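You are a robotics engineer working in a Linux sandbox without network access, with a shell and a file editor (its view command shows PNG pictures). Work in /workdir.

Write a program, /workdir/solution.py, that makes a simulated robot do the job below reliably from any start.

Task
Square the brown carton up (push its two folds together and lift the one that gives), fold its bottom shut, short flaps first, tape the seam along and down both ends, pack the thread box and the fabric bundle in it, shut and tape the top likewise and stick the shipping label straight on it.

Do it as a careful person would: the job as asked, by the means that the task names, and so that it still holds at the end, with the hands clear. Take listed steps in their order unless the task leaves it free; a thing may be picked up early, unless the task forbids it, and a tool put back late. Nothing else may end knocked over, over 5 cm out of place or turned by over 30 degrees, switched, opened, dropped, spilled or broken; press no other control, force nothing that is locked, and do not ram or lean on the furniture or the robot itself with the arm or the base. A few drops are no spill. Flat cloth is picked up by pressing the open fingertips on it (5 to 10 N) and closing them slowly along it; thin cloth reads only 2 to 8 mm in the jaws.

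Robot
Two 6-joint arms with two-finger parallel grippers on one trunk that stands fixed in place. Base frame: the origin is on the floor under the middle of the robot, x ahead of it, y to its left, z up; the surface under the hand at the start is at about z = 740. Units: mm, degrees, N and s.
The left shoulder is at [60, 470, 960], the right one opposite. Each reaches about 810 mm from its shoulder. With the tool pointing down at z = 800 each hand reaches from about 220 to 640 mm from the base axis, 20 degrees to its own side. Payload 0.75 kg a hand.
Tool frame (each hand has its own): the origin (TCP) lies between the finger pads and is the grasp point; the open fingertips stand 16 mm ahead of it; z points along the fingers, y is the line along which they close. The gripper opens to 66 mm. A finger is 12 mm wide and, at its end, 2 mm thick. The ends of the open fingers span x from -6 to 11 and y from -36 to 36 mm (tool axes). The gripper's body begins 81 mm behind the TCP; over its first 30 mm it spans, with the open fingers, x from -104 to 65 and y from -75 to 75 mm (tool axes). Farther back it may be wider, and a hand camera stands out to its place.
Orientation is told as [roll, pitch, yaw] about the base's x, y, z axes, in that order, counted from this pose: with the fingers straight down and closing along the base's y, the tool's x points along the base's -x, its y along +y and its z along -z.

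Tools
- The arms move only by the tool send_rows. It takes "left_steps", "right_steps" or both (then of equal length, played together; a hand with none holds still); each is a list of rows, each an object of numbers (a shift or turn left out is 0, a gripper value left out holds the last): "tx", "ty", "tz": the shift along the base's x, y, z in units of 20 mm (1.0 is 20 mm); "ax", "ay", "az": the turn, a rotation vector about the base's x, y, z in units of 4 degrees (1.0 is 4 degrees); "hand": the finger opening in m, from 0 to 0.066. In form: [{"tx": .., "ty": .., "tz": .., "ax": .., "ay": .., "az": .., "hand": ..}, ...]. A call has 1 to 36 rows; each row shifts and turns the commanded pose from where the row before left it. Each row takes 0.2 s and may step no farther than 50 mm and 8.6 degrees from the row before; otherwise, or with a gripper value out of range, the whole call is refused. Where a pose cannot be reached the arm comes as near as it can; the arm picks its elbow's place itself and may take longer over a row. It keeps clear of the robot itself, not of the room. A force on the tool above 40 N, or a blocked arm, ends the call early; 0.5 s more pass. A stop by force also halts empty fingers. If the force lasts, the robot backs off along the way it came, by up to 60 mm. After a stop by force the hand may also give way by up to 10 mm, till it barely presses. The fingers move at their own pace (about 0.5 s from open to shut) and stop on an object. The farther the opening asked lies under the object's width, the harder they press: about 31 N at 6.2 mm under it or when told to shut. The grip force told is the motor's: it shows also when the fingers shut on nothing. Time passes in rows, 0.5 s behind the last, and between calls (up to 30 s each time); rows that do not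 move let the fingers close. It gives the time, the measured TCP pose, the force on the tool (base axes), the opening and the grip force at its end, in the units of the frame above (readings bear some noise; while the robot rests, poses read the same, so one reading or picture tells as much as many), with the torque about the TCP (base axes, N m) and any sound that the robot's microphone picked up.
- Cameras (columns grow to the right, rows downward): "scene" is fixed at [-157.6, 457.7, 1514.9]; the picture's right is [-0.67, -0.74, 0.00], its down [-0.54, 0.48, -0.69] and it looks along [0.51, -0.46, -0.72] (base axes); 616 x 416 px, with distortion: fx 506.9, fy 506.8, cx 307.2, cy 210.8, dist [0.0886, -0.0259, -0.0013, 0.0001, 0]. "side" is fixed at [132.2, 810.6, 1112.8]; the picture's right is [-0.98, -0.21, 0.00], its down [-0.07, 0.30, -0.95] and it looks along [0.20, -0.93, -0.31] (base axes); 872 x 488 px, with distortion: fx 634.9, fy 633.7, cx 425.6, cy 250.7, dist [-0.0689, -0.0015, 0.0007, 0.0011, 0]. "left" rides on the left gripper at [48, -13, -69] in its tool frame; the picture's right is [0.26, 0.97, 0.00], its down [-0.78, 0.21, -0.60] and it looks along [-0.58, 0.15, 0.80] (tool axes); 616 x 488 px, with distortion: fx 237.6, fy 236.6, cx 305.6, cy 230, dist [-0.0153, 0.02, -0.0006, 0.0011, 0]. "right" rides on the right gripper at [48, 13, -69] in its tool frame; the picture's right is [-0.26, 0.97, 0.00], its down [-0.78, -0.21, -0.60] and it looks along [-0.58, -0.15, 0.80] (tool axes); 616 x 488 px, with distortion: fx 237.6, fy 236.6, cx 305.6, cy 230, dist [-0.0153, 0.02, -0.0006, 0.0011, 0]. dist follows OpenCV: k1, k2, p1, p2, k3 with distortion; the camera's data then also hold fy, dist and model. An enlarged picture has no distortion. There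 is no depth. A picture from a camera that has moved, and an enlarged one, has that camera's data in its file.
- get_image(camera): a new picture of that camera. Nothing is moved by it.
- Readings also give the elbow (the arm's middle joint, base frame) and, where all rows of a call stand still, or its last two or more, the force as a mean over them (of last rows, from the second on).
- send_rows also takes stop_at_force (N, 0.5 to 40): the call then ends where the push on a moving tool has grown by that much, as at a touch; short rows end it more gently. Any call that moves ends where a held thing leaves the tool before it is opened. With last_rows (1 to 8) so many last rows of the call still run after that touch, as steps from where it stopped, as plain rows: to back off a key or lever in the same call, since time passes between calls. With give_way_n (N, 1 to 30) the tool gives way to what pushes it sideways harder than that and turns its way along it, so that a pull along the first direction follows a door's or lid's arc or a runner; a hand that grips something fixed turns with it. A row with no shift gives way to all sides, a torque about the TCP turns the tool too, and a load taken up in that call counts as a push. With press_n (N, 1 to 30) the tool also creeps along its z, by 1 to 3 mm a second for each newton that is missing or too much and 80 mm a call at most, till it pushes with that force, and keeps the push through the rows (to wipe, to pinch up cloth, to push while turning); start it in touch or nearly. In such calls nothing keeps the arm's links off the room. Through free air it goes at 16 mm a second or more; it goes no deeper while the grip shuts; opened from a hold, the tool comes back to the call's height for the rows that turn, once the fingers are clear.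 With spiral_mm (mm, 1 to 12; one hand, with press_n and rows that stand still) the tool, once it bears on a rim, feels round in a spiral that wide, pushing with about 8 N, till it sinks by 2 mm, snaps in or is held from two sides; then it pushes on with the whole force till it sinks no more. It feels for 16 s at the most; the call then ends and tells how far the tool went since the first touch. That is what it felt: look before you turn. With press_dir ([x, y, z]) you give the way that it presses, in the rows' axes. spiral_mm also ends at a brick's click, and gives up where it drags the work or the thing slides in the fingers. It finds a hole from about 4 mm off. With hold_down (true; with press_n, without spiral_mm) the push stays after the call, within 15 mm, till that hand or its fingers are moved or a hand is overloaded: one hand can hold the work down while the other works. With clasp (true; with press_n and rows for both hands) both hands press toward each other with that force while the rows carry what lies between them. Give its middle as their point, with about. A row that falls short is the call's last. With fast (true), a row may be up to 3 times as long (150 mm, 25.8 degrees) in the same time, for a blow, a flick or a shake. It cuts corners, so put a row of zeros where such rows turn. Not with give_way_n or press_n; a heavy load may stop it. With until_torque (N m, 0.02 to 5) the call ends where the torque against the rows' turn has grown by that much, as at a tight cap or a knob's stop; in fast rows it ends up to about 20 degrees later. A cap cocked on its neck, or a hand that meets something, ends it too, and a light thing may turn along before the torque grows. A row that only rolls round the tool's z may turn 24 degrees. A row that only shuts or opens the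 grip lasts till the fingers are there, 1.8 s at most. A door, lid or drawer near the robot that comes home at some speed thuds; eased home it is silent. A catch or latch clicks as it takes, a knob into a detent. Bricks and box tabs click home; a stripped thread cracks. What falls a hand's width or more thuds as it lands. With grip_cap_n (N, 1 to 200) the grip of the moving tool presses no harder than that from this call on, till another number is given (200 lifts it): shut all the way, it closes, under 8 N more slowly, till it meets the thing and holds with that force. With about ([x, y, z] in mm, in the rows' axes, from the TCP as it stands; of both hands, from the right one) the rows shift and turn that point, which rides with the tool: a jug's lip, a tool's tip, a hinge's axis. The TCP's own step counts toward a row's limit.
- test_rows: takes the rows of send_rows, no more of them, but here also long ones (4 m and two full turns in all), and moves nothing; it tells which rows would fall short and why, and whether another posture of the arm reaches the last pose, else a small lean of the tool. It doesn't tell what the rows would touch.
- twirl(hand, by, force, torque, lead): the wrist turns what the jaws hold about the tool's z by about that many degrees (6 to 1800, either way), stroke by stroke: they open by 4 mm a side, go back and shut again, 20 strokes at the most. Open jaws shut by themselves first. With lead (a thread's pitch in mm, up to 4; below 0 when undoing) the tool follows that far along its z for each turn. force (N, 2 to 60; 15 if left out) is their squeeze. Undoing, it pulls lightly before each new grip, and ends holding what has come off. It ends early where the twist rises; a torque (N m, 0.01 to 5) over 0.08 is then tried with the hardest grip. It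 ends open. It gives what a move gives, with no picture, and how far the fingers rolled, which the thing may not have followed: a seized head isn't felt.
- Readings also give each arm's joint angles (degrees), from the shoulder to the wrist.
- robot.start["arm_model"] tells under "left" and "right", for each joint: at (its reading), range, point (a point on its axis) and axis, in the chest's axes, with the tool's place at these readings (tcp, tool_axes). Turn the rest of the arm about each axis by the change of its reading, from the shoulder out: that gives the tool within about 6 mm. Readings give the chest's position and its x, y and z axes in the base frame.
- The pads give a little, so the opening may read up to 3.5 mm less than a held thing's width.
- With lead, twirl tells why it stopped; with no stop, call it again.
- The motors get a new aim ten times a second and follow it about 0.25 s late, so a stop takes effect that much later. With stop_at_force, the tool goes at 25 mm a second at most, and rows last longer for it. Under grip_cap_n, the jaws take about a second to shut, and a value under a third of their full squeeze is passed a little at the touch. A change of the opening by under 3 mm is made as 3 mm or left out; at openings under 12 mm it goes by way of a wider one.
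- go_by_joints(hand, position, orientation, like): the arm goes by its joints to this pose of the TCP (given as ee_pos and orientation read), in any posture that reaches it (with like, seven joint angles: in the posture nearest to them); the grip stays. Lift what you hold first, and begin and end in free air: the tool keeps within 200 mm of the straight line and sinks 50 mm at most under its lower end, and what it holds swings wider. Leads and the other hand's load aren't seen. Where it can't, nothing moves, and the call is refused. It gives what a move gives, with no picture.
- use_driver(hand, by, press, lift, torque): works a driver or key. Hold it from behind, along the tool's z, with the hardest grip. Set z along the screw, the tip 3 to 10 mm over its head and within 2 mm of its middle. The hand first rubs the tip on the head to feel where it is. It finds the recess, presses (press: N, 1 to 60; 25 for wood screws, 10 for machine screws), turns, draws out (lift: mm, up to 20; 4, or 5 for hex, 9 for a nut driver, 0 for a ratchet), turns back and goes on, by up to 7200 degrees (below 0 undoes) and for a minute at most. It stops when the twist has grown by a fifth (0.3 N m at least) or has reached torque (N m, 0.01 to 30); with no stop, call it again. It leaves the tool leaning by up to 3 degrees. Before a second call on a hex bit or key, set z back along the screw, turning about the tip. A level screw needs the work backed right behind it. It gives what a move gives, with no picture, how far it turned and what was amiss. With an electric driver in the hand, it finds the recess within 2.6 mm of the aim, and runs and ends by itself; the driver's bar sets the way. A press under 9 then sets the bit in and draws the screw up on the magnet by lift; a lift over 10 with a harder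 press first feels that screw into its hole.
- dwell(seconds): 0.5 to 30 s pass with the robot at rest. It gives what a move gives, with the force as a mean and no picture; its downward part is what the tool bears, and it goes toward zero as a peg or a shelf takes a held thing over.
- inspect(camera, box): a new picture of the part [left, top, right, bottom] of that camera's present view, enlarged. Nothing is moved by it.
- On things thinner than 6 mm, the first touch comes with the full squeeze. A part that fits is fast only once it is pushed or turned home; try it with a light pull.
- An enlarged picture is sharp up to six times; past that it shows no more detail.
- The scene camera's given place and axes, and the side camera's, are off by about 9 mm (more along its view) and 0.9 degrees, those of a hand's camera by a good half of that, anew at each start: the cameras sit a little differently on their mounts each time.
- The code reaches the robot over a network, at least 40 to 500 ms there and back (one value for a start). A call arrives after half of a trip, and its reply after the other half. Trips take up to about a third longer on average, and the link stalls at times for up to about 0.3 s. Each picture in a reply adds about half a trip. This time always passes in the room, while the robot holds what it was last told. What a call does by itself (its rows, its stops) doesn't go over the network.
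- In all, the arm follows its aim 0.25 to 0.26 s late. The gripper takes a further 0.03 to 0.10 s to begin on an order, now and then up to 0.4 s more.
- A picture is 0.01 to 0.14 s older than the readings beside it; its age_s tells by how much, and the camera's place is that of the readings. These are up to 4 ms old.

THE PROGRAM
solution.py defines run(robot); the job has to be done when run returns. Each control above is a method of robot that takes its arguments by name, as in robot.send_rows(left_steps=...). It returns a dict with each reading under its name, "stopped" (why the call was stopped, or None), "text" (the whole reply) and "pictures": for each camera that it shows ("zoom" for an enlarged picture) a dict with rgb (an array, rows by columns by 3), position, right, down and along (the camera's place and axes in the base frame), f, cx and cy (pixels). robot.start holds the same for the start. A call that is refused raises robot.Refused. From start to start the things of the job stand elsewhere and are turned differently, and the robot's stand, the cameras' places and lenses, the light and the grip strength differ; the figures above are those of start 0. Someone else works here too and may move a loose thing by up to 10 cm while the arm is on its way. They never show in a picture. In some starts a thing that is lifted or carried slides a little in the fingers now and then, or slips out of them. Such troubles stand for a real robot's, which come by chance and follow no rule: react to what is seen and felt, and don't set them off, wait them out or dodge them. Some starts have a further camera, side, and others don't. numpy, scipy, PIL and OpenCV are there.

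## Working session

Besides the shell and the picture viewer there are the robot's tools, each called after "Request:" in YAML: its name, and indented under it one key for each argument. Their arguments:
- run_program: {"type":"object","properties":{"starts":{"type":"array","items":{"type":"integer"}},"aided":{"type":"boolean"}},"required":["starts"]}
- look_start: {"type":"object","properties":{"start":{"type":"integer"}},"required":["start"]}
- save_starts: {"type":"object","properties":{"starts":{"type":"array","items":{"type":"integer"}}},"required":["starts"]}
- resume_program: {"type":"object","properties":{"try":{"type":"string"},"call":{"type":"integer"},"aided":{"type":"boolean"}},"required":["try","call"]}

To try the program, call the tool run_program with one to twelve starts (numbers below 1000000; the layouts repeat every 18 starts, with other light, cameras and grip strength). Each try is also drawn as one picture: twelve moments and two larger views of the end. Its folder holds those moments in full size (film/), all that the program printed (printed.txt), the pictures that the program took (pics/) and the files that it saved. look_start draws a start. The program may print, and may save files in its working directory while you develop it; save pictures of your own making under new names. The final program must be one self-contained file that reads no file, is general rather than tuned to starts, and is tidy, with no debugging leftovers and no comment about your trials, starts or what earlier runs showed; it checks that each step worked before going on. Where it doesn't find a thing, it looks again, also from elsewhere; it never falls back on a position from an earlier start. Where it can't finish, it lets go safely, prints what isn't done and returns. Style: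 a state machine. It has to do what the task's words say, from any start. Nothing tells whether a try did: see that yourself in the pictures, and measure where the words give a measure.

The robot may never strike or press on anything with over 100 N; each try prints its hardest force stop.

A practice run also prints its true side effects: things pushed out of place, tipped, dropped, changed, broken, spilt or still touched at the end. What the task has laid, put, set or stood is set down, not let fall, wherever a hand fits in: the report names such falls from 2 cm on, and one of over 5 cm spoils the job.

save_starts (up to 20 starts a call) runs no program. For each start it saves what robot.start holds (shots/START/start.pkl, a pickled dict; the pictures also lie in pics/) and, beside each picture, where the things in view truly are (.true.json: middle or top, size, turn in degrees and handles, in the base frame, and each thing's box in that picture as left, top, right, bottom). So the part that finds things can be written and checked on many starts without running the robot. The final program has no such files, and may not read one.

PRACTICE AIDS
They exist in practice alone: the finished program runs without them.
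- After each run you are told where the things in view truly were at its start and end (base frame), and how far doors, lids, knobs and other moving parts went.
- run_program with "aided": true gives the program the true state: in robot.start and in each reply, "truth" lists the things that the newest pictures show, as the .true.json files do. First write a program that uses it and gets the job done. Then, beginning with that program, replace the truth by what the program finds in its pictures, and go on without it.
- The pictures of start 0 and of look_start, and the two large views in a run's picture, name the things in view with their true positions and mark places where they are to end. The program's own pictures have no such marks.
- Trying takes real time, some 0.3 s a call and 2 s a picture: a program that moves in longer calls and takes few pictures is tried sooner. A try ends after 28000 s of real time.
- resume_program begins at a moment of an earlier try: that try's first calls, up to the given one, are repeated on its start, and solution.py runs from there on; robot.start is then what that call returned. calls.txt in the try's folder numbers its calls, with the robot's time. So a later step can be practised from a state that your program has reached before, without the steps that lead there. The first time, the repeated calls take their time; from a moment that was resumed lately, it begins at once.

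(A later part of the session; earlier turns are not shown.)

```bash
cd /workdir; cat src/a_geometry.py src/b_arms.py
```

```text
from itertools import product

import cv2
import numpy as np
from scipy.spatial.transform import Rotation

# ---------------------------------------------------------------- geometry

EX, EY, EZ = np.eye(3)
DOWN = np.diag([-1.0, 1.0, -1.0])  # tool axes with the fingers straight down
TABLE = 740.0
HANDS = ("left", "right")
SIDE = {"left": 1.0, "right": -1.0}


def vec(*v):
    return np.array(v, float)


def unit(v):
    return np.asarray(v, float) / np.linalg.norm(v)


def sin(degrees):
    return np.sin(np.radians(degrees))


def cos(degrees):
    return np.cos(np.radians(degrees))


def wrap(degrees, period=360.0):
    return (degrees + period / 2) % period - period / 2


def turn(v):
    """Rotation matrix of a rotation vector in degrees."""
    angle = np.linalg.norm(v)
    if angle < 1e-12:
        return np.eye(3)
    x, y, z = np.asarray(v, float) / angle
    k = np.array([[0, -z, y], [z, 0, -x], [-y, x, 0]])
    return np.eye(3) + sin(angle) * k + (1 - cos(angle)) * k @ k


def turn_of(matrix):
    """Rotation vector, in degrees, of a rotation matrix."""
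    return np.degrees(Rotation.from_matrix(matrix).as_rotvec())


def rx(a):
    return turn((a, 0, 0))


def ry(a):
    return turn((0, a, 0))


def rz(a):
    return turn((0, 0, a))


def axes(z, x=None, y=None):
    """Axes with the given z, and x or y as near to the given one as can be."""
    z = unit(z)
    if x is None:
        x = np.cross(y, z)
    x = unit(x - z * (z @ x))
    return np.column_stack([x, np.cross(z, x), z])


def heading(v):
    return float(np.degrees(np.arctan2(v[1], v[0])))


class Pose:
    """A place p and axes R; `a @ b` is pose b, given in a, seen from outside a.

    A hand's pose may also hold the push that it is to give there: a force and its moment about p.
    """

    def __init__(self, p=(0, 0, 0), R=None, push=(0, 0, 0, 0, 0, 0)):
        self.p = np.array(p, float)
        self.R = np.eye(3) if R is None else np.array(R, float)
        self.push = np.array(push, float)

    def __matmul__(self, other):
        return Pose(self.p + self.R @ other.p, self.R @ other.R)

    def __call__(self, points):
        return self.p + np.asarray(points, float) @ self.R.T

    def inv(self):
        return Pose(-self.R.T @ self.p, self.R.T)

    def shifted(self, v):
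        return Pose(self.p + v, self.R, self.push)

    def pushing(self, force, point=None):
        lever = np.zeros(3) if point is None else point - self.p
        return Pose(self.p, self.R, np.r_[force, np.cross(lever, force)])

    def turned(self, v, about=None):
        about = self.p if about is None else about
        return Pose(about + turn(v) @ (self.p - about), turn(v) @ self.R)

    def toward(self, other, share):
        spin = turn(share * turn_of(other.R @ self.R.T))
        return Pose(self.p + share * (other.p - self.p), spin @ self.R, self.push + share * (other.push - self.push))

    def gap(self, other):
        """Distance and angle to another pose."""
        return np.linalg.norm(other.p - self.p), np.linalg.norm(turn_of(other.R @ self.R.T))

    @property
    def yaw(self):
        return heading(self.R[:, 0])


def flat_pose(x, y, yaw, z=TABLE):
    return Pose((x, y, z), rz(yaw))


def block(low, high):
    """The eight corners of a box."""
    return np.array([(x, y, z) for x in (low[0], high[0]) for y in (low[1], high[1])
                     for z in (low[2], high[2])], float)


def drum(x, y, radius, bottom, top, sides=20):
    """Corners of a prism that stands for an upright cylinder."""
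    a = np.arange(sides) * 360.0 / sides
    return np.array([(x + radius * cos(b), y + radius * sin(b), z) for b in a for z in (bottom, top)])
# ---------------------------------------------------------------- arms

TIP = 16.0        # fingertips ahead of the TCP
WIDE = 66.0       # widest opening
FOREARM, WRIST = 300.0, 199.7
UPPER_ARM = vec(60, 0, 300)
LINK_TO_TOOL = np.array([[0, 0, 1.0], [0, 1, 0], [-1, 0, 0]])
STIFFNESS = vec(145, 210, 430, 55, 60, 22)  # N m per radian
JOINT_RANGE = np.array([[-175, 175], [-104, 70], [2, 178], [-175, 175], [-105, 126], [-175, 175.0]])

HAND_OUTLINE = np.vstack([block(*part) for part in (
    ((-28, -75, -106), (25, 75, -84)), ((-25, -28, -210), (25, 28, -150)), ((-104, -22, -128), (-62, 22, -81)),
    ((44, -22, -84), (65, 22, -64)), ((-14, -60, -45), (18, 60, -45)), ((-5, -36, 0), (5, 36, TIP)))])
CLUTTER = TABLE + 80  # all that lies about is lower than this


class Trouble(Exception):
    """A step did not come out as it should."""


def shoulder(hand):
    return vec(60, 470 * SIDE[hand], 960)


def links(hand, q):
    """Axes of the upper arm, the forearm and the hand at the joint angles q."""
    s = -SIDE[hand]
    upper = rz(s * q[0]) @ ry(q[1])
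    fore = upper @ ry(q[2] - 90)
    return upper, fore, fore @ rx(s * q[3]) @ ry(q[4]) @ rx(s * q[5])


def forward(hand, q):
    """Tool pose at the joint angles q."""
    upper, fore, link = links(hand, q)
    p = shoulder(hand) + upper @ UPPER_ARM + fore[:, 0] * FOREARM + link[:, 0] * WRIST
    return Pose(p, link @ LINK_TO_TOOL)


def inverse(hand, pose):
    """Joint angles for a tool pose (elbow up, wrist bent forward), or None out of reach."""
    s = -SIDE[hand]
    link = pose.R @ LINK_TO_TOOL.T
    wrist = pose.p - WRIST * link[:, 0] - shoulder(hand)
    out, span, upper = np.hypot(*wrist[:2]), np.linalg.norm(wrist), np.linalg.norm(UPPER_ARM)
    bend = (upper ** 2 + span ** 2 - FOREARM ** 2) / (2 * upper * span)
    if abs(bend) > 1:
        return None
    rise = np.degrees(np.arctan2(wrist[2], out) + np.arccos(bend))
    lean = 90 - rise - np.degrees(np.arctan2(UPPER_ARM[0], UPPER_ARM[2]))
    pitch = -heading((out - upper * cos(rise), wrist[2] - upper * sin(rise)))
    m = (rz(heading(wrist)) @ ry(pitch)).T @ link
    return vec(s * heading(wrist), lean, pitch - lean + 90, s * heading((-m[2, 0], m[1, 0])),
               np.degrees(np.arccos(np.clip(m[0, 0], -1, 1))), s * heading((m[0, 2], m[0, 1])))


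def ease(hand, pose):
    """Degrees to spare at the tightest joint, a stretched arm and a straight wrist included."""
    q = inverse(hand, pose)
    if q is None:
        return -90.0
    return float(min((q - JOINT_RANGE[:, 0]).min(), (JOINT_RANGE[:, 1] - q).min(), q[4] - 8, q[2] - 18))


def slack(hand, q, trend):
    """By how much the soft joints must be told beyond q: their sag, and their friction along the trend."""
    upper, fore, link = links(hand, np.r_[0, q[1:]])
    load = (upper @ UPPER_ARM)[0] / 300 + 0.55 * fore[0, 0] + 0.15 * link[0, 0]
    sag = vec(0, -1.32 * load, -0.3 * fore[0, 0], 0, 0, 0)
    return sag + 0.9 * trend * vec(0.17, 0.42 + 0.67 * abs(load), 0.42, 0.24, 0.28, 0.17)


def strain(hand, q, push):
    """By how much the joints must be told beyond q for the tool to give a push."""
    s = -SIDE[hand]
    upper, fore, link = links(hand, q)
    from_wrist = WRIST * link[:, 0]
    from_elbow = from_wrist + FOREARM * fore[:, 0]
    levers = [from_elbow + upper @ UPPER_ARM] * 2 + [from_elbow] + [from_wrist] * 3
    hinges = [s * EZ, upper[:, 1], upper[:, 1], s * fore[:, 0], (fore @ rx(s * q[3]))[:, 1], s * link[:, 0]]
    torques = np.sum(hinges * (np.cross(levers, push[:3]) + push[3:]), axis=1) / 1000
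    return np.degrees(torques / STIFFNESS)


def tool(point, R, at=(0, 0, TIP)):
    """The tool pose with axes R that has its own point `at` (the fingertips' middle) at `point`."""
    return Pose(np.asarray(point, float) - R @ np.asarray(at, float), R)


def leaning(toward, angle, camera):
    """Tool axes, fingers down, with the wrist leaning toward one side and the camera on another."""
    return axes(-unit(toward) * sin(angle) - EZ * cos(angle), x=camera)


def line(start, goal, count):
    return [start.toward(goal, (i + 1) / count) for i in range(count)]


def rows_for(start, goal, step=25.0, spin=6.0):
    distance, angle = start.gap(goal)
    return int(np.ceil(max(distance / step, angle / spin, np.linalg.norm((goal.push - start.push)[:3]) / 2.5)))


def sweep(hand, start, goal):
    """The poses from start to goal with the joints turning evenly; None if either is out of reach."""
    a, b = inverse(hand, start), inverse(hand, goal)
    if a is None or b is None:
        return None
    probe = [forward(hand, a + (b - a) * i / 12) for i in range(13)]
    gaps = np.array([p.gap(q) for p, q in zip(probe, probe[1:])]).max(0) * 12
    count = 1 + int(max(gaps[0] / 38, gaps[1] / 7.5))
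    return [forward(hand, a + (b - a) * (i + 1) / count) for i in range(count)]


class Drive:
    """Turns the poses wanted of one hand into the poses that it has to be told."""

    def __init__(self, hand, pose):
        self.hand = hand
        self.weight, self.weight_at = 0.0, np.zeros(3)
        self.restart(pose)

    def restart(self, pose):
        self.told, self.bias, self.give = pose, Pose(), Pose()
        self.q, self.trend = inverse(self.hand, pose), np.zeros(6)

    def follow(self, pose):
        q = inverse(self.hand, pose)
        if q is not None:
            strained = q + strain(self.hand, q, pose.push + pose.pushing(self.weight * EZ, pose(self.weight_at)).push)
            change = wrap(strained - (strained if self.q is None else self.q))
            moved = np.abs(change) > 0.2
            self.trend = np.where(moved, np.sign(change), self.trend)
            self.q = strained - np.where(moved, 0, change)
            told = strained + slack(self.hand, q, self.trend)
            self.give = pose.inv() @ forward(self.hand, told)
        led = pose @ self.give
        return Pose(led.p + self.bias.p, led.R @ self.bias.R)

    def learn(self, pose):
        """The hand, free of touch, has come to this pose for what it was told."""
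        self.q, self.bias = None, Pose()
        plain = self.follow(pose)
        self.bias = Pose(self.told.p - plain.p, plain.R.T @ self.told.R)


class Arms:
    """Moves both arms; keeps the newest readings (at) and the poses last wanted (aim)."""

    def __init__(self, robot):
        self.robot = robot
        self.at, self.force, self.opening, self.joints = {}, {}, {}, {}
        self.sounds = []
        self.obstacle = Pose(), np.zeros(3)  # the carton: its place on the table, and how far it reaches from there
        self.read(robot.start)
        self.aim = dict(self.at)
        self.drives = {h: Drive(h, self.at[h]) for h in HANDS}
        for h, drive in self.drives.items():
            drive.told = drive.follow(self.at[h])

    def read(self, reply):
        self.reply = reply
        self.sounds += str(reply.get("heard") or "").replace(",", " ").split()
        for hand in HANDS:
            angles = Rotation.from_euler("xyz", reply[hand + "_orientation"], degrees=True)
            self.at[hand] = Pose(reply[hand + "_ee_pos"], angles.as_matrix() @ DOWN)
            self.force[hand] = vec(*reply[hand + "_ft_force"])
            self.opening[hand] = reply[hand + "_grip_width"]
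            self.joints[hand] = np.delete(reply[hand + "_joint angles"], 2)

    def tip(self, hand):
        return self.at[hand]((0, 0, TIP))

    def lead(self, hand):
        """How far the wanted place lies from the one that is read."""
        return self.aim[hand].p - self.at[hand].p

    def carry(self, hand, weight, at=(0, 0, 0)):
        """From now on the hand bears this weight at this point of its own."""
        self.drives[hand].weight, self.drives[hand].weight_at = weight, np.asarray(at, float)

    def play(self, paths, grips=None, **options):
        """Runs a row or more for each pose of the paths. Returns whether all rows ran."""
        grips = grips or {}
        rows = {h: [] for h in paths}
        longest = max(map(len, paths.values()))
        for poses in zip(*(path + path[-1:] * (longest - len(path)) for path in paths.values())):
            legs = {h: (self.drives[h].told, self.drives[h].follow(p)) for h, p in zip(paths, poses)}
            parts = 1 + int(max(max(d / 49, a / 8.4) for d, a in (a.gap(b) for a, b in legs.values())))
            for h, (before, after) in legs.items():
                step = np.r_[(after.p - before.p) / 20, turn_of(after.R @ before.R.T) / 4] / parts
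                row = dict(zip(("tx", "ty", "tz", "ax", "ay", "az"), step.tolist()))
                if h in grips:
                    row["hand"] = float(np.clip(grips[h], 0, WIDE)) / 1000
                rows[h] += [row] * parts
                self.drives[h].told = after
        self.aim.update({h: path[-1] for h, path in paths.items()})
        for first in range(0, len(next(iter(rows.values()))), 36):
            self.read(self.robot.send_rows(**{h + "_steps": r[first:first + 36] for h, r in rows.items()}, **options))
            if self.reply["stopped"] or any("out of reach" in key for key in self.reply):
                self.aim = dict(self.at)
                for h in HANDS:
                    self.drives[h].restart(self.at[h])
                if "left the tool" in (self.reply["stopped"] or ""):
                    raise Trouble("a thing slipped out of the fingers")
                return False
        return True

    def move(self, goals, step=25.0, spin=6.0, rows=1, grips=None, **options):
        """Takes the hands together, on straight lines, through their poses (one or a list each)."""
        goals = {h: g if isinstance(g, list) else [g] for h, g in goals.items()}
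        paths = {h: [self.aim[h]] for h in goals}
        for leg in zip(*goals.values()):
            count = max(rows, *(rows_for(paths[h][-1], goal, step, spin) for h, goal in zip(goals, leg)))
            for h, goal in zip(goals, leg):
                paths[h] += line(paths[h][-1], goal, count)
        return self.play({h: p[1:] for h, p in paths.items()}, grips, **options)

    def shift(self, shifts, **options):
        return self.move({h: self.aim[h].shifted(v) for h, v in shifts.items()}, **options)

    def grip(self, grips, rows=4, **options):
        return self.move({h: self.aim[h] for h in grips}, rows=rows, grips=grips, **options)

    def swing(self, goals, grips=None):
        """Takes the hands through free air with their joints turning evenly."""
        paths = {h: sweep(h, self.aim[h], goal) for h, goal in goals.items()}
        return self.play(paths, grips) if all(paths.values()) else self.move(goals, grips=grips)

    def clearance(self, poses):
        """How near a hand comes, at these poses, to the carton or to what lies about."""
        points = np.vstack([pose(HAND_OUTLINE) for pose in poses])
        place, reach = self.obstacle
        outside = np.maximum(np.abs(place.inv()(points)) - reach, 0)
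        return min(np.linalg.norm(outside, axis=1).min(), points[:, 2].min() - CLUTTER)

    def route(self, hand, goal, margin):
        """A way to the goal: straight up, across and straight down, no higher than it has to be."""
        start, best = Pose(self.aim[hand].p, self.aim[hand].R), None
        for up, down in sorted(product(range(0, 201, 40), repeat=2), key=sum):
            high, over = start.shifted(up * EZ), goal.shifted(down * EZ)
            across = sweep(hand, high, over)
            if across and min(ease(hand, high) if up else 1, ease(hand, over) if down else 1) > 0:
                room = self.clearance([high] + across)
                if best is None or room > best[0] + 2:
                    best = room, line(start, high, up // 20) + across + [over] + line(over, goal, down // 20)
                if room > margin:
                    break
        if best is None:
            raise Trouble("the %s hand cannot get there" % hand)
        return best[1]

    def travel(self, goals, grips=None, margin=20.0):
        """Takes the hands to free places, clear of the carton, and settles them there."""
        for _ in range(3):
            if self.play({h: self.route(h, goal, margin) for h, goal in goals.items()}, grips):
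                return self.settle(goals)
            self.shift({h: 25 * EZ for h in goals})
            self.settle(goals)
        raise Trouble("the way is blocked")

    def settle(self, hands, within=3.0):
        """In free air: learns what is left of the joints' give and corrects for it."""
        goals = {h: self.aim[h] for h in hands}
        for _ in range(2):
            off = {h: g for h, g in goals.items() if max(g.gap(self.at[h]) * vec(1, 2.5)) > within}
            for h in off:
                self.drives[h].learn(self.at[h])
                self.aim[h] = self.at[h]
            if not off or not self.move(off, rows=2, step=12):
                return

    def trim(self, hand, direction, within=3.0):
        """In touch with something: corrects what the hand lacks along a direction in which it is free."""
        for _ in range(2):
            lack = self.lead(hand) @ direction
            if abs(lack) < within:
                return
            self.drives[hand].bias.p += np.clip(lack, -15, 15) * direction
            self.move({hand: self.aim[hand]}, rows=2)
```

```bash
cd /workdir; cat src/c_things.py src/g_shut.py src/h_tape.py
```

```text
# ---------------------------------------------------------------- the things of the job

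CARD = 3.5                      # thickness of the carton's board
HALF = vec(105, 75)             # half the inner length and width
HEIGHT = 101.0                  # of the walls
FLAP = 76.0
# A standing carton's frame has its origin level with the upper hinges, x along the seam and away from the robot.
# Each upper flap: its turn about z, the hinge's distance and height, half its length.
FLAPS = {"left": (0, 75, 0, 102), "right": (180, 75, 0, 102), "far": (-90, 105, -4, 72), "near": (90, 105, -4, 72)}


def flap(name, angle):
    """A flap's frame: x along its hinge, y out through it, z to its edge. It is upright at 0 and shut at 90."""
    spin, out, height, _ = FLAPS[name]
    return Pose(R=rz(spin)) @ Pose((0, out, height), rx(angle))


# The tape gun's frame has its origin in its middle, x along the handle to the nose and z up as it lies.
ROLLER = vec(141.5, -50.5, 0)
ROLLER_RADIUS = 12.0
GUN_WEIGHT, GUN_BALANCE = 4.0, vec(20, 0, 0)
NOSE_DOWN = np.array([[0, 1.0, 0], [0, 0, -1], [-1, 0, 0]])  # its axes, upright over the seam, in the carton's frame
# ---------------------------------------------------------------- shutting an end

def work_place(height):
    """Where the standing carton is in easy reach of both hands and of the tape gun."""
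    return flat_pose(410, -40, -25, height)


def long_flap_pinch(hand, angle):
    """A hand's hold on the upper edge of the long flap on its side."""
    x, tilt = {"left": (-35, 35), "right": (20, 0)}[hand]
    upright = Pose((x, SIDE[hand] * (HALF[1] + CARD / 2), 57), axes((sin(tilt), 0, -cos(tilt)), x=-EX))
    return flap(hand, angle) @ flap(hand, 0).inv() @ upright


def place_carton(job):
    """Carries the open carton to the work place by its long flaps and bends them out of the way."""
    arms = job.arms
    box, angles = job.eyes.carton()
    splay = {"left": -10, "right": -14}
    holds = {h: long_flap_pinch(h, min(splay[h], angles[h])) for h in HANDS}
    astride = {h: box @ Pose(long_flap_pinch(h, angles[h]).p, holds[h].R) for h in HANDS}
    above = {h: p.shifted(60 * EZ) for h, p in astride.items()}
    arms.travel(above, grips=dict.fromkeys(HANDS, WIDE))
    job.note("above")
    job.must(arms.move({h: [astride[h], box @ holds[h]] for h in HANDS}, step=10), "met something at the long flaps")
    arms.grip(dict.fromkeys(HANDS, 0), rows=5)
    job.note("pinched")
    job.must(min(arms.opening.values()) > 1, "missed a long flap")
    goal = work_place(box.p[2])
    way = [box.toward(goal, s).shifted(12 * EZ) for s in np.linspace(0, 1, 8)] + [goal.shifted(-3 * EZ)]
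    job.must(arms.move({h: [p @ holds[h] for p in way] for h in HANDS}, step=14, spin=4), "could not carry the carton")
    job.note("carried")

    def bent(share):
        return {h: goal.shifted(-5 * EZ) @ long_flap_pinch(h, splay[h] + share * out) for h, out in (("left", -40), ("right", -56))}

    job.must(arms.move({h: [bent(s)[h] for s in np.linspace(0, 1, 11)] for h in HANDS}), "could not bend the flaps out")
    job.robot.dwell(seconds=1.5)
    job.note("bent")
    arms.move({h: [bent(s)[h] for s in (0.8, 0.6, 0.4, 0.3)] for h in HANDS})
    arms.grip(dict.fromkeys(HANDS, 50))
    arms.shift({h: -50 * arms.at[h].R[:, 2] + 20 * EZ for h in HANDS})
    return pack if job.end == "top" else fold_short_flaps


def short_flap_push(hand, angle):
    """Shut fingers on the outer face of a short flap: the left hand's on the near one, the right's on the far."""
    name, across, lean, roll = {"left": ("near", 5, (0.32, 0.09), 30), "right": ("far", 30, (-0.1, 0.53), -115)}[hand]
    spot = flap(name, angle)((0, CARD, 60)) + across * EY
    return tool(spot, axes((*lean, -1), x=rz(roll) @ EX), (2, 0, TIP))


def fold_short_flaps(job):
    """Bends both short flaps well past level, so that they stay nearly shut by themselves."""
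    arms = job.arms
    box, angles = job.eyes.carton()
    first = {"left": angles["near"] - 25, "right": angles["far"] - 25}
    deepest = 138 if job.end == "bottom" else 124
    outside = {h: box @ short_flap_push(h, first[h]) for h in HANDS}
    arms.travel({h: p.shifted(box.R @ (0, 40 * SIDE[h], 50)) for h, p in outside.items()}, grips=dict.fromkeys(HANDS, 0))
    job.note("above")
    job.must(arms.move(outside, step=14), "met something beside the short flaps")
    arms.move({h: [box @ short_flap_push(h, a) for a in np.linspace(first[h], deepest, 16)] for h in HANDS}, step=11)
    job.robot.dwell(seconds=3)
    job.note("deep")
    arms.move({h: [box @ short_flap_push(h, a) for a in (120, 100, 80, 60)] for h in HANDS}, step=14)
    arms.shift({h: -80 * arms.aim[h].R[:, 2] for h in HANDS})
    return fold_long_flaps


def fold_long_flaps(job):
    """The right hand holds the short flaps down until the left flap covers them; then the right flap follows."""
    arms = job.arms
    box, angles = job.eyes.carton()
    job.must(min(angles["near"], angles["far"]) > 55, "the short flaps did not stay down")
    tilt, covered = (80, 75) if job.end == "bottom" else (61, 63)

    def between(height):
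        return box @ tool((0, 13, height), leaning(-EY, 22, -EY))

    def edge(angle, back=0.0):
        return box @ flap("left", angle) @ Pose((-88 - back, CARD / 2, 52), axes((sin(tilt), 0, -cos(tilt)), x=EZ))

    def push(angle):
        return box @ tool(flap("right", angle)((-45, CARD, 52)), leaning(-EY, 22, -EY))

    def astride(angle):
        spot = flap("left", angle)((-55, CARD, 60 - angle / 8))
        return box @ tool(spot, leaning(-EX, 50, EX), (-4, -WIDE / 2, TIP))

    first = angles["left"]
    arms.travel({"right": between(105).shifted(box.R @ (0, -25, 0)), "left": edge(first, 70).shifted(70 * EZ)},
                grips=dict.fromkeys(HANDS, WIDE))
    job.must(arms.move({"right": between(40), "left": edge(first, 50)}, step=15), "met something over the flaps")
    arms.settle(HANDS)
    job.note("above")
    job.must(arms.move({"right": between(-24), "left": edge(first)}, step=7), "could not press the short flaps down")
    arms.grip({"left": 0})
    job.note("down")
    job.must(arms.opening["left"] > 1, "missed the left flap")
    job.must(arms.move({"left": [edge(a).shifted(-5 * EZ) for a in np.linspace(first, 55, 12)]}, step=6), "the left flap jams")
    job.note("B55")
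    arms.move({"right": [between(20).shifted(box.R @ (0, -20, 0)), between(115).shifted(box.R @ (0, -45, 0))]})
    beside = push(angles["right"]).shifted(box.R @ (0, -25, 0))
    arms.move({"left": [edge(a).shifted(-6 * EZ) for a in (60, covered)], "right": [beside.shifted(75 * EZ), beside.shifted(60 * EZ)]},
              step=15, grips={"right": 0})
    job.note("B75")
    job.must(arms.move({"right": beside}, step=15), "met something beside the right flap")
    way = [push(a).shifted(-2 * EZ) for a in np.linspace(angles["right"], 85, 12)] + [push(90).pushing(-8 * EZ)]
    job.must(arms.move({"right": way}, step=10), "the right flap jams")
    job.note("A90")
    arms.grip({"left": 20})
    arms.move({"left": edge(covered, 55).shifted(10 * EZ)}, step=10)
    job.note("left out")
    arms.move({"left": [astride(15).shifted(box.R @ (-80, 0, 30)), astride(15).shifted(25 * EZ)]}, step=15, grips={"left": WIDE})
    arms.settle(["left"])
    way = [astride(a) for a in range(15, 91, 15)] + [astride(90).pushing(-17 * EZ)]
    job.must(arms.move({"left": way}, step=8), "the left flap jams")
    arms.move({"right": push(90).shifted(box.R @ (0, -40, 70))})
    job.note("held")
    return take_gun
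# ---------------------------------------------------------------- taping

def gun_hold(pitch, tcp=(-48, -17, 5)):
    """The tool in the gun's frame: on the handle, with the camera toward the nose."""
    return Pose(tcp, ry(-pitch) @ DOWN @ rz(180))


def rollable(hand, pose, limit=171.0):
    """The pose, rolled just enough about the fingers for the wrist to reach it."""
    roll = inverse(hand, pose)[5]
    return pose @ Pose(R=rz(-SIDE[hand] * (np.clip(roll, -limit, limit) - roll)))


def rolling(hold, box, x, z, tilt, y=0.0, push=(0, 0)):
    """The hand's pose with the roller's middle x along the seam and z over the top, pushing along and up.

    Under load the gun twists a little about the fingers.
    """
    gun = box @ Pose((x, y, z + CARD), ry(tilt) @ NOSE_DOWN) @ Pose(-ROLLER)
    hand = gun @ hold
    force = box.R @ (push[0], 0, push[1])
    load = hand.pushing(force, gun(ROLLER)).push + hand.pushing(GUN_WEIGHT * EZ, gun(GUN_BALANCE)).push
    twist = np.clip(0.007 * load[3:] @ hand.R[:, 2], -6, 6)
    return (hand @ Pose(R=rz(twist))).pushing(force, gun(ROLLER))


def gun_aloft(job):
    """Two poses high over the gun's place: as it was picked up, and turned for the seam."""
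    high = rollable("right", job.gun_home @ gun_hold(5)).shifted(230 * EZ)
    return high, Pose(high.p + 40 * EZ, axes(-EZ, y=rolling(job.gun_hold, work_place(0), 0, 0, 0).R[:, 1]))


def take_gun(job):
    """Picks the tape gun up; in a light grip it tips, nose down, until its handle rests against the hand."""
    arms = job.arms
    lying = job.eyes.gun_lying()
    job.gun_home = job.gun_home or lying
    grip = rollable("right", lying @ gun_hold(5))
    arms.shift({"right": (0, -60, 40)})
    arms.swing({"right": grip.shifted(170 * EZ)}, grips={"right": 56})
    arms.move({"right": grip.shifted(50 * EZ)})
    arms.settle(["right"])
    job.must(arms.move({"right": grip}, step=9), "met something at the tape gun")
    arms.grip({"right": 0}, rows=7, grip_cap_n=12)
    job.note("gripped")
    job.must(arms.opening["right"] > 15, "missed the tape gun")
    arms.carry("right", GUN_WEIGHT, gun_hold(52).inv()(GUN_BALANCE))
    arms.shift({"right": 230 * EZ}, step=14)
    arms.grip({"right": 0}, grip_cap_n=200)
    job.note("up")
    job.gun_hold = job.eyes.gun_hold()
    return tape_seam


def tape_seam(job):
    """Rolls one strip up the far end, along the seam and down the near end, and cuts it off."""
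    arms = job.arms
    box, _ = job.eyes.carton()
    end = HALF[0] + CARD + ROLLER_RADIUS
    flat = ROLLER_RADIUS
    holding = arms.aim["left"]

    def roll(*stations, step=5, counter=None):
        goals = {"right": [rolling(job.gun_hold, box, x, z, tilt, push=push) for x, z, tilt, *push in stations]}
        if counter is not None:
            goals["left"] = [holding.pushing(holding.push[:3] + box.R @ (counter, 0, 0))] * len(stations)
        job.must(arms.move(goals, step=step, spin=3), "the tape gun was stopped on the carton")

    def stick(x, z, tilt, name):
        """Presses on an end, harder and harder till the tape is heard; gives the push to go on with."""
        arms.sounds.clear()
        roll((x, z, tilt, 0, 0), step=4)
        for push in -np.sign(x) * vec(5, 6.5, 8, 9.5):
            roll((x, z, tilt, push, 0), counter=-0.6 * push)
            if "rip" in arms.sounds:
                return push - 1.5 * np.sign(x)
        raise Trouble("the tape did not stick to the %s end" % name)

    def along(*stations):
        arms.sounds.clear()
        roll(*stations, step=9)
        job.must("rip" in arms.sounds and "snap" not in arms.sounds, "the tape did not stick along the seam")

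    arms.swing({"right": gun_aloft(job)[1]})
    arms.swing({"right": rolling(job.gun_hold, box, end + 20, -10, -11, -150)})
    job.must(arms.move({"right": rolling(job.gun_hold, box, end + 14, -48, -13)}, step=15), "met something behind the carton")
    arms.settle(["right"])
    job.note("ready")
    job.gun_hold = job.eyes.gun_hold()
    force = stick(end, -48, -13, "far")
    job.note("on far")
    roll((end, -12, -15, force, 0), step=5)
    arms.trim("right", EZ)
    job.note("far top")
    roll((end + 4, -6, -15, 0, 0), (end + 4, 24, -15, 0, 0), step=10, counter=0)
    arms.settle(["right"])
    job.must(arms.lead("right")[2] < 8, "the tape gun hangs on the far edge")
    roll((98, 22, -15, 0, 0), step=10)
    arms.settle(["right"])
    job.note("over")
    roll((98, flat, -15, 0, -12))
    flat -= np.clip(arms.lead("right")[2], 0, 12)
    along((60, flat, -15, -1, -12.5), (10, flat, -15, -1, -12.5))
    job.note("mid")

    side = box @ tool((0, 56, CARD), leaning(EY, 50, EY))
    arms.move({"left": Pose(holding.p + box.R @ (-30, 20, 50), holding.R)}, step=12)
    arms.swing({"left": Pose(box((-80, 130, 80)), holding.toward(side, 0.5).R)})
    arms.swing({"left": side.shifted(box.R @ (0, 25, 45))})
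    arms.move({"left": side.shifted(20 * EZ)})
    arms.settle(["left"])
    holding = side.pushing(-17 * EZ)
    job.must(arms.move({"left": holding}, step=8), "could not hold the carton")
    job.note("side")

    along((-60, flat, -18, -1, -12.5), (-103, flat, -26, -1, -12))
    job.note("off")
    roll((-106, flat, -30, 0, 0), step=30)
    job.gun_hold = job.eyes.gun_hold()
    roll((-end - 10, 6, -45, 0, 0), (-end - 10, -13, -63, 0, 0), step=30)
    arms.settle(["right"])
    job.note("round")
    force = stick(-end, -13, -65, "near")
    job.note("edge")
    roll((-end, -50, -65, force, 0), step=5)
    arms.trim("right", EZ, 5)
    job.note("wall")
    arms.sounds.clear()
    for station in ((-end, -50, -55, 0, 0), (-end - 1, -52, -26, 0, 0), (-end, -56, -16, 1, 0), (-end - 25, -75, -10, 0, 0)):
        if "snap" not in arms.sounds:
            roll(station)
    job.note("cut")
    job.must("snap" in arms.sounds, "the tape is not cut")
    arms.move({"right": [rolling(job.gun_hold, box, -end - 35, -55, -35), rolling(job.gun_hold, box, -end - 25, 40, -25, -60)]}, step=15)
    arms.move({"right": rolling(job.gun_hold, box, -60, 50, -10, -190), "left": side.shifted(box.R @ (0, 50, 70))})
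    return return_gun


def return_gun(job):
    """Sets the gun's nose down where it lay and lowers its handle round that point."""
    arms = job.arms
    high, turned = gun_aloft(job)
    nose = job.gun_home((ROLLER[0] + ROLLER_RADIUS, 0, 0)) * (1, 1, 0) + (TABLE + 3) * EZ
    level = rollable("right", job.gun_home @ gun_hold(5, (-54, -18, 3)))

    def lowered(dip):
        return Pose(level.turned(job.gun_home.R @ (0, dip, 0), nose).p, level.R)

    arms.swing({"right": turned})
    arms.swing({"right": high})
    arms.move({"right": lowered(43).shifted(25 * EZ)})
    arms.settle(["right"])
    job.note("over")
    arms.move({"right": lowered(43)}, step=8, grips={"right": 0}, grip_cap_n=12)
    arms.carry("right", 1.5)
    job.must(arms.move({"right": [lowered(a) for a in range(40, -1, -4)]}, step=10), "could not lay the tape gun down")
    job.note("down")
    arms.carry("right", 0)
    arms.grip({"right": 50}, grip_cap_n=200)
    arms.shift({"right": -70 * level.R[:, 2] + 60 * EZ}, step=20)
    job.note("laid")
    return turn_over if job.end == "bottom" else take_label
```

```bash
cd /workdir; cat src/i_pack.py src/j_label.py; cat dev/ex.py dev/te.py dev/last.sh
```

```text
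# ---------------------------------------------------------------- turning over and packing

def carry(job, holds, way, what):
    """Both hands take what they hold through the poses of its way."""
    job.must(job.arms.move({h: [pose @ holds[h] for pose in way] for h in HANDS}, step=14, spin=4), what)


def tipping(start, goal, reach, stand):
    """The way of a carton's middle while it is tipped by 90 degrees, near side up, just over the table.

    It reaches so far ahead of its middle, and stands so far under it.
    """
    way = []
    for angle in np.arange(0, 91, 7.5):
        pose = start.toward(goal, angle / 90) @ Pose(R=ry(angle))
        pose.p[2] = TABLE + reach * sin(angle) + stand * cos(angle) + 15
        way.append(pose)
    return way + [way[-1].shifted(-17 * EZ)]


def stand_up(job, lying, span, reach, stand, goal):
    """Stands the lying carton up by the two upright flaps at its near end."""
    arms = job.arms
    holds = {h: Pose((-107, SIDE[h] * (span + CARD / 2), 12), axes((cos(22), 0, -sin(22)), x=-EZ))
             .turned(-SIDE[h] * 16 * EZ, vec(-HEIGHT / 2, SIDE[h] * span, 0)) for h in HANDS}
    astride = {h: (lying @ holds[h]).shifted(lying.R @ (0, -SIDE[h] * 12, 0)) for h in HANDS}
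    arms.travel({h: p.shifted(-60 * p.R[:, 2]) for h, p in astride.items()}, grips=dict.fromkeys(HANDS, WIDE))
    job.note("before")
    job.must(arms.move({h: [astride[h], lying @ holds[h]] for h in HANDS}, step=10), "met something at the flaps")
    arms.grip(dict.fromkeys(HANDS, 0), rows=5)
    job.note("pinched")
    job.must(min(arms.opening.values()) > 1, "missed a flap")
    carry(job, holds, tipping(lying, goal, reach, stand), "could not stand the carton up")
    job.note("stood")
    arms.grip(dict.fromkeys(HANDS, 50))
    arms.shift({h: 55 * EZ + 10 * SIDE[h] * goal.R[:, 1] for h in HANDS})


def turn_over(job):
    """Clasps the carton between the open hands and lays it on its far end."""
    arms = job.arms
    box, _ = job.eyes.carton()
    middle = box.shifted(-HEIGHT / 2 * EZ)

    def clasp(hand, gap=0.0):
        side, slant = SIDE[hand], {"left": 28, "right": 10}[hand]
        return tool((-42, side * (HALF[1] + CARD + gap), 4),
                    axes((sin(slant), -side * cos(slant), 0), x=-vec(cos(slant), side * sin(slant), 0)))

    def squeezed(hand, pose):
        return (pose @ clasp(hand)).pushing(-9 * SIDE[hand] * pose.R[:, 1])

    arms.travel({h: middle @ clasp(h, 35) for h in HANDS}, grips=dict.fromkeys(HANDS, 56))
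    job.note("beside")
    job.must(arms.move({h: [middle @ clasp(h), squeezed(h, middle)] for h in HANDS}, step=8), "could not clasp the carton")
    job.note("clasped")
    way = tipping(middle, flat_pose(450, -30, -3), HEIGHT / 2 + CARD, HALF[0] + CARD)
    for pose, angle in zip(way, np.arange(0, 91, 7.5)):
        pose.p[2] = TABLE + (HALF[0] + CARD) * sin(angle) + (HEIGHT / 2 + FLAP * (angle < 90)) * cos(angle) + 18
    way[-1] = way[-2].shifted(-20 * EZ)
    job.must(arms.move({h: [squeezed(h, pose) for pose in way] for h in HANDS}, step=12, spin=4), "could not tip the carton")
    job.note("tipped")
    arms.move({h: [way[-1] @ clasp(h), way[-1] @ clasp(h, 35)] for h in HANDS}, step=10)
    return stand_on_bottom


def stand_on_bottom(job):
    lying = job.eyes.lying_box()
    stand_up(job, lying, HALF[1], HEIGHT / 2 + CARD, HALF[0] + CARD, flat_pose(415, -30, -8))
    job.end = "top"
    return place_carton


GOODS = {"thread box": ("left", vec(125, 52, 44)), "fabric bundle": ("right", vec(130, 54, 38))}


def pack(job):
    """Lays the next of the goods into the carton, lengthwise against the wall across from the hand."""
    arms = job.arms
    name = next((n for n in GOODS if n not in job.packed), None)
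    if name is None:
        return fold_short_flaps
    hand, size = GOODS[name]
    side = SIDE[hand]
    box, _ = job.eyes.carton()
    hold = tool((0, 0, size[2] - 21), leaning(-EX, 12, -EX))
    thing = job.eyes.goods(name)
    if thing.R[:, 0] @ (thing.p - shoulder(hand)) < 0:
        thing = thing @ Pose(R=rz(180))
    arms.travel({hand: (thing @ hold).shifted(45 * EZ)}, grips={hand: WIDE})
    job.must(arms.move({hand: thing @ hold}, step=8), "met something at the " + name)
    arms.grip({hand: 0}, rows=5)
    job.note("gripped")
    job.must(arms.opening[hand] > 35, "missed the " + name)
    arms.carry(hand, 1.0)

    def inside(across, height, tilt):
        """The thing's underside so far across, and its lower edge so high over the floor."""
        lift = CARD - HEIGHT + height + size[1] / 2 * sin(tilt)
        return box @ Pose((-3, -side * across, lift), rx(-side * tilt)) @ hold

    arms.travel({hand: inside(0, 195, 10)}, margin=55)
    job.note("over")
    job.must(arms.move({hand: [inside(5, 95, 12), inside(42, 55, 20)]}, step=12), "could not get into the carton")
    job.must(arms.move({hand: inside(44, 8, 20)}, step=8), "could not lay the " + name + " down")
    job.note("in")
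    arms.carry(hand, 0)
    arms.grip({hand: size[1] + 10})
    job.note("let go")
    arms.move({hand: [inside(32, 50, 20), inside(5, 110, 12), inside(0, 170, 10)]}, step=12)
    job.packed.append(name)
    return pack
# ---------------------------------------------------------------- the label

LABEL = vec(114, 76)  # its frame has its origin in its middle and x from the end that stands out of the feeder
PINCH = 14.0          # so much of it is between the fingers


def label_hold(slant, camera):
    """The left tool in the label's frame: the fingers over and under its free end."""
    ahead = rz(slant) @ (cos(25), 0, -sin(25))
    return tool((PINCH - LABEL[0] / 2, 0, 0), axes(ahead, x=camera * rz(slant) @ EY))


def label_place(box):
    return box @ Pose((0, 30, CARD))


def take_label(job):
    """Pinches the end of the label that stands out and draws it off the feeder."""
    arms = job.arms
    box, _ = job.eyes.carton()
    label = job.eyes.label()

    def merit(hold):
        poses = [label @ hold, (label @ hold).shifted(label.R @ (-110, 0, 30)), label_place(box) @ hold]
        return min(25, *(ease("left", p) for p in poses)) - abs(heading(hold.R[:, 2])) / 3

    hold = max((label_hold(s, c) for s in range(-30, 31, 10) for c in (1, -1)), key=merit)
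    print("hold", I(heading(hold.R[:, 2])), I(hold.R[1, 0]), merit(hold))
    grip = label @ hold
    arms.travel({"left": grip.shifted(label.R @ (-50, 0, 8))}, grips={"left": 36})
    job.note("before")
    job.must(arms.move({"left": grip}, step=6), "met something at the label")
    arms.grip({"left": 0})
    job.note("pinched")
    arms.shift({"left": label.R @ (-50, 0, 6)}, step=6)
    job.note("half")
    arms.shift({"left": label.R @ (-50, 0, 25)}, step=8)
    job.note("drawn")
    arms.shift({"left": 70 * EZ})
    job.note("up")
    job.label_hold = hold
    return stick_label


def stick_label(job):
    """Lays the label down from its far end, holds it there while the left fingers leave it, and wipes it on."""
    arms = job.arms
    box, _ = job.eyes.carton("held")
    place, hold = label_place(box), job.label_hold
    free = LABEL[0] - PINCH

    def lowered(angle):
        """The label, stuck at its far end, rising to the fingers at this angle."""
        return (place @ hold).shifted(place.R @ (free * (1 - cos(angle)), 0, free * sin(angle) + 2))

    def finger(x, y=0.0, height=0.0, push=0.0):
        return (place @ tool((x, y, height), leaning(-EY, 28, -EY))).pushing(-push * EZ)

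    arms.move({"left": Pose(np.r_[arms.aim["left"].p[:2], lowered(42).p[2] + 45], arms.aim["left"].R)})
    arms.move({"left": lowered(42).shifted(30 * EZ)})
    arms.settle(["left"])
    job.note("over")
    job.must(arms.move({"left": [lowered(a) for a in (42, 34, 26, 18, 11, 5)]}, step=7), "could not lay the label down")
    job.note("laid")
    arms.travel({"right": finger(45, 0, 30)}, grips={"right": 0})
    job.must(arms.move({"right": [finger(45), finger(45, push=7), finger(0, push=7)]}, step=8), "could not press the label")
    job.note("pressed")
    arms.move({"left": lowered(5).shifted(7 * EZ)}, rows=4, grips={"left": 14})
    job.note("opened")
    arms.shift({"left": place.R @ (-35, 0, 3)}, step=5)
    job.note("out")
    arms.shift({"left": place.R @ (-40, 70, 70)})
    strokes = [finger(-52, push=7), finger(-52, 0, 14)]
    for x, y in ((-52, 26), (-52, -26), (52, -26), (52, 26)):
        strokes += [finger(0, y / 3, 14), finger(0, y / 3, push=7), finger(x / 4, y, push=7), finger(x, y, push=7), finger(x, y, 14)]
    job.must(arms.move({"right": strokes}, step=14), "could not wipe the label on")
    job.note("wiped")
    arms.shift({"right": (0, -80, 70)})
    job.note("done")
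    return None
"""experiment helpers on top of src/"""
import sys,glob,os,pickle,time
sys.path.insert(0,'/workdir/dev')
for f in sorted(glob.glob('/workdir/src/*.py')): exec(compile(open(f).read(),f,'exec'))
import xl
from xl import Rec,log,zoom,brief
np.set_printoptions(precision=1,suppress=True,linewidth=170)
def I(v): return ' '.join(str(int(round(x))) for x in np.ravel(v))
def show(A,tag='',hands=HANDS):
    t=f"{tag}#{getattr(A.robot,'_n','')}"
    for h in hands: t+=f" | {h[0]} tip {I(A.tip(h))} lead {I(A.lead(h))} F {I(A.force[h])} g{A.opening[h]:.0f}"
    print(t)
def truth(A,tag='',cams=('side',),extra=()):
    T={}
    for c in cams:
        for t in A.robot.get_image(camera=c).get('truth',[]): T[t['name']]=t
    brief({'truth':list(T.values())},'   T '+tag)
    for n,t in T.items():
        if any(e in n for e in extra): print('     ',{k:v for k,v in t.items() if k not in('box','shut_open','moves')})
    return T
def startno(): return int(os.getcwd().split('start')[-1])
def wall(T):
    for n in('left wall','right wall'):
        if 'brown carton '+n in T: return T['brown carton '+n]['now']
    return 180-T['brown carton back wall']['now']
def lean(h,t,x): return axes((0,-SIDE[h]*sin(t),-cos(t)),x=x)
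def tube(T):
    """carton pose from truth: x along long side (left wall +), y front->back, z to the top flaps; skew"""
    g=lambda n: vec(*T['brown carton'+n]['centre']) if 'brown carton'+n in T else None
    f,b,l,r=g(''),g(' back wall'),g(' left wall'),g(' right wall')
    c=(f+b)/2 if f is not None and b is not None else (l+r)/2
    y=unit(b-f) if f is not None and b is not None else None
    x=unit(l-r) if l is not None and r is not None else unit(l-c) if l is not None else unit(c-r)
    z=unit(np.cross(x,y)); return Pose(c,axes(z,x=x))
def tb(A,tag,cams=('scene','side')):
    T={}
    for c in cams:
        for t in A.robot.get_image(camera=c).get('truth',[]): T[t['name']]=t
    s=' '.join(''.join(w[0] for w in n.replace('back','k').split()[2:])+f"={t['now']:.0f}" for n,t in sorted(T.items()) if n.startswith('brown carton') and 'now' in t and (abs(t['now'])>1.5))
    try: B=tube(T); print('   T',tag,'c',I(B.p),'x',I(100*B.R[:,0]),'z',I(100*B.R[:,2]),s); T['B']=B
    except Exception as e: print('   T',tag,s,'nopose')
    return T
def gunpose(A,T,tag=''):
    """gun pose from truth (centre, handle point) and the closing axis; returns it and the tool's pose in it"""
    t=T.get('red tape gun')
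    if t is None: print('     no gun'); return None,None
    c=vec(*t['centre']); d=c-vec(*t['handles'][0]); y=-A.at['right'].R[:,1]
    z=unit(np.cross(d,y)); R=axes(z,x=d)@rz(-heading((88,17))); G=Pose(c,R); H=G.inv()@A.at['right']
    print('     gun',tag,'roller',I(G(ROLLER)),'x',I(100*R[:,0]),'z',I(100*R[:,2]),'tilt',t['tilt'],'tcp in gun',I(H.p),'alpha',I(heading((-H.R[2,2],H.R[0,2]))),'twist',I(np.degrees(np.arcsin(H.R[0,1]))))
    return G,H
_play=Arms.play; _init=Arms.__init__
def _rec_play(s,*a,**k):
    r=_play(s,*a,**k); tp=lambda p:(p.p,p.R,p.push)
    with open('/workdir/dev/aims2.pkl','ab') as f: f.write(pickle.dumps((s.reply['t'],{h:s.at[h].p for h in HANDS},{h:(tp(s.aim[h]),tp(d.told),tp(d.bias),tp(d.give),d.q,d.trend,d.weight,d.weight_at) for h,d in s.drives.items()})))
    return r
def _rec_init(s,robot):
    _init(s,robot); t=robot.start['t']; best=None
    if t>1 and os.path.exists('/workdir/dev/aims2.pkl'):
        f=open('/workdir/dev/aims2.pkl','rb')
        while True:
            try: e=pickle.load(f)
            except Exception: break
            d=max(np.linalg.norm(e[1][h]-s.at[h].p) for h in HANDS); sc=abs(e[0]-t)+d
            if abs(e[0]-t)<12 and d<6 and (best is None or sc<=best[0]): best=(sc,e)
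        if best:
            for h,d in s.drives.items():
                v=best[1][2][h]; s.aim[h],d.told,d.bias,d.give=[Pose(*x) for x in v[:4]]; d.q,d.trend=v[4:6]
                if len(v)>6: d.weight,d.weight_at=v[6:8]
        print('aim restored',best and round(best[0],1))
Arms.play=_rec_play; Arms.__init__=_rec_init
exec(compile(open('/workdir/dev/te.py').read(),'te.py','exec'))
"""truth-based eyes + dev runner"""
class TruthEyes:
    def __init__(s,robot,arms): s.robot,s.arms=robot,arms; s.cams=('scene','side') if 'side' in robot.start.get('pictures',{'side':0}) or robot.start['t']>1 else ('scene',)
    def T(s,cams=None):
        T={}
        for c in cams or s.cams:
            try:
                for t in s.robot.get_image(camera=c).get('truth',[]): T[t['name']]=t
            except s.robot.Refused: s.cams=('scene',)
        s.last=T; return T
    def park(s,c):
        g={}
        for h in HANDS:
            d=unit((-.35,.55*SIDE[h],.76)); g[h]=tool(c+270*d,axes(-d,x=-EZ))
        s.arms.travel(g,grips=dict.fromkeys(HANDS,WIDE))
    def lying_box(s):
        B=tube(s.T()); print('   T lying',I(B.p),I(100*B.R[:,2])); z=B.R[:,2]*np.sign(B.R[0,2])
        s.arms.obstacle=(flat_pose(*B.p[:2],heading(z)),vec(127,80,217)); s.park(B.p+(0,0,30))
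        return flat_pose(*B.p[:2],heading(z),B.p[2])
    def label(s):
        t=s.thing('shipping label'); return flat_pose(*t['centre'][:2],t['yaw']+90,t['centre'][2])
    def goods(s,name):
        t=s.thing(name); return flat_pose(*t['centre'][:2],t['yaw'])
    def carton(s,tag='carton',cams=None):
        T=s.T(cams); B=tube(T); end='top' if B.R[2,2]>0 else 'bottom'
        yaw=wrap(B.yaw+45,180)-45
        H=Pose(B.p+(0,0,50.5),rz(yaw)); ang={}
        for n,t in T.items():
            if n.endswith(end+' flap'):
                q=H.inv()(t['pivot']); ang[('left' if q[1]>0 else 'right') if abs(q[1])>40 else ('far' if q[0]>0 else 'near')]=t['now']
        print('   T',tag,I(H.p),'yaw',I(yaw),'tilt',I(np.degrees(np.arccos(abs(B.R[2,2])))),' '.join(f'{k}={v:.0f}' for k,v in sorted(ang.items())),'wall',I(wall(T)))
        for k in FLAPS: ang.setdefault(k,90. if ang and min(ang.values())>85 else 0.)
        if tag=='carton':
            op=min(ang.values())<80; out=max(0,-min(ang['left'],ang['right']))
            s.arms.obstacle=(flat_pose(*H.p[:2],yaw),vec(110,80+76*sin(out),H.p[2]-TABLE+(76 if op else 4)))
            if not 15<s.arms.opening['right']<30: s.park(H.p)
        return H,ang
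    def thing(s,name):
        for c in s.cams+('right','left'):
            T=s.T((c,))
            if name in T: return T[name]
        import json
        for f in glob.glob(f'/workdir/shots/{startno()%18}/pics/*.true.json'):
            for t in json.load(open(f))['things']:
                if t['name']==name: print('   (layout value for',name+')'); return t
    def gun_lying(s):
        t=s.thing('red tape gun'); return flat_pose(*t['centre'][:2],t['yaw'],769)
    def gun_hold(s):
        G,H=gunpose(s.arms,s.T()); s.robot.get_image(camera='right'); return gun_hold(heading((-H.R[2,2],H.R[0,2])),(H.p[0],-18,H.p[2]))
class DevJob:
    def __init__(s,robot,**kw):
        s.robot=robot; s.arms=Arms(robot); s.eyes=TruthEyes(robot,s.arms); s.end='bottom'; s.skip=False; s.look=(); s.packed=[]; s.gun_home=None; s.shots=(); s.__dict__.update(kw)
    def must(s,ok,what):
        if not ok: raise Trouble(what)
    def note(s,tag):
        show(s.arms,tag)
        if s.look is True or tag in s.look:
            try: H,_=s.eyes.carton('',('scene',))
            except Exception as e: H=Pose((410,-40,880)); print('   no carton',e)
            G=None
            if s.arms.opening['right']>15 and s.arms.opening['right']<30 and 'red tape gun' in s.eyes.last:
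                G,_=gunpose(s.arms,s.eyes.last); print('       roller in H',I(H.inv()(G(ROLLER))-(0,0,3.5)))
            if tag in s.shots:
                if G is None: zoom(s.robot,'scene',H.p+(0,0,20),380)
                else: zoom(s.robot,'side',G(ROLLER),220)
def go(robot,first,until,**kw):
    log(); robot=Rec(robot); job=DevJob(robot,**kw); st=globals()[first]
    try:
        while st and st.__name__!=until: print('==',st.__name__,'#',robot._n); st=st(job)
    except Trouble as t: show(job.arms,'TROUBLE '+str(t)); zoom(robot,'scene',(410,-40,880),450)
    except Exception: import traceback; print(traceback.format_exc()[-600:])
    return job
for _n in 'take_gun turn_over pack take_label'.split():
    if _n not in globals(): exec(f'def {_n}(job): return None')
#!/bin/bash
# last.sh [cols width pattern:count ...] prints the newest log and builds /tmp/a.png
d=$(ls -d /workdir/runs/* | tail -1); echo $d; cat $d/log.txt
if [ -n "$1" ]; then c=$1; w=$2; shift 2; f=""; for p in "$@"; do f="$f $(ls $d/pics/*${p%%:*}.png 2>/dev/null | tail -${p##*:})"; done; rm -f /tmp/a.png; python3 /workdir/dev/mont.py $c $w $f 2>/dev/null; fi
```

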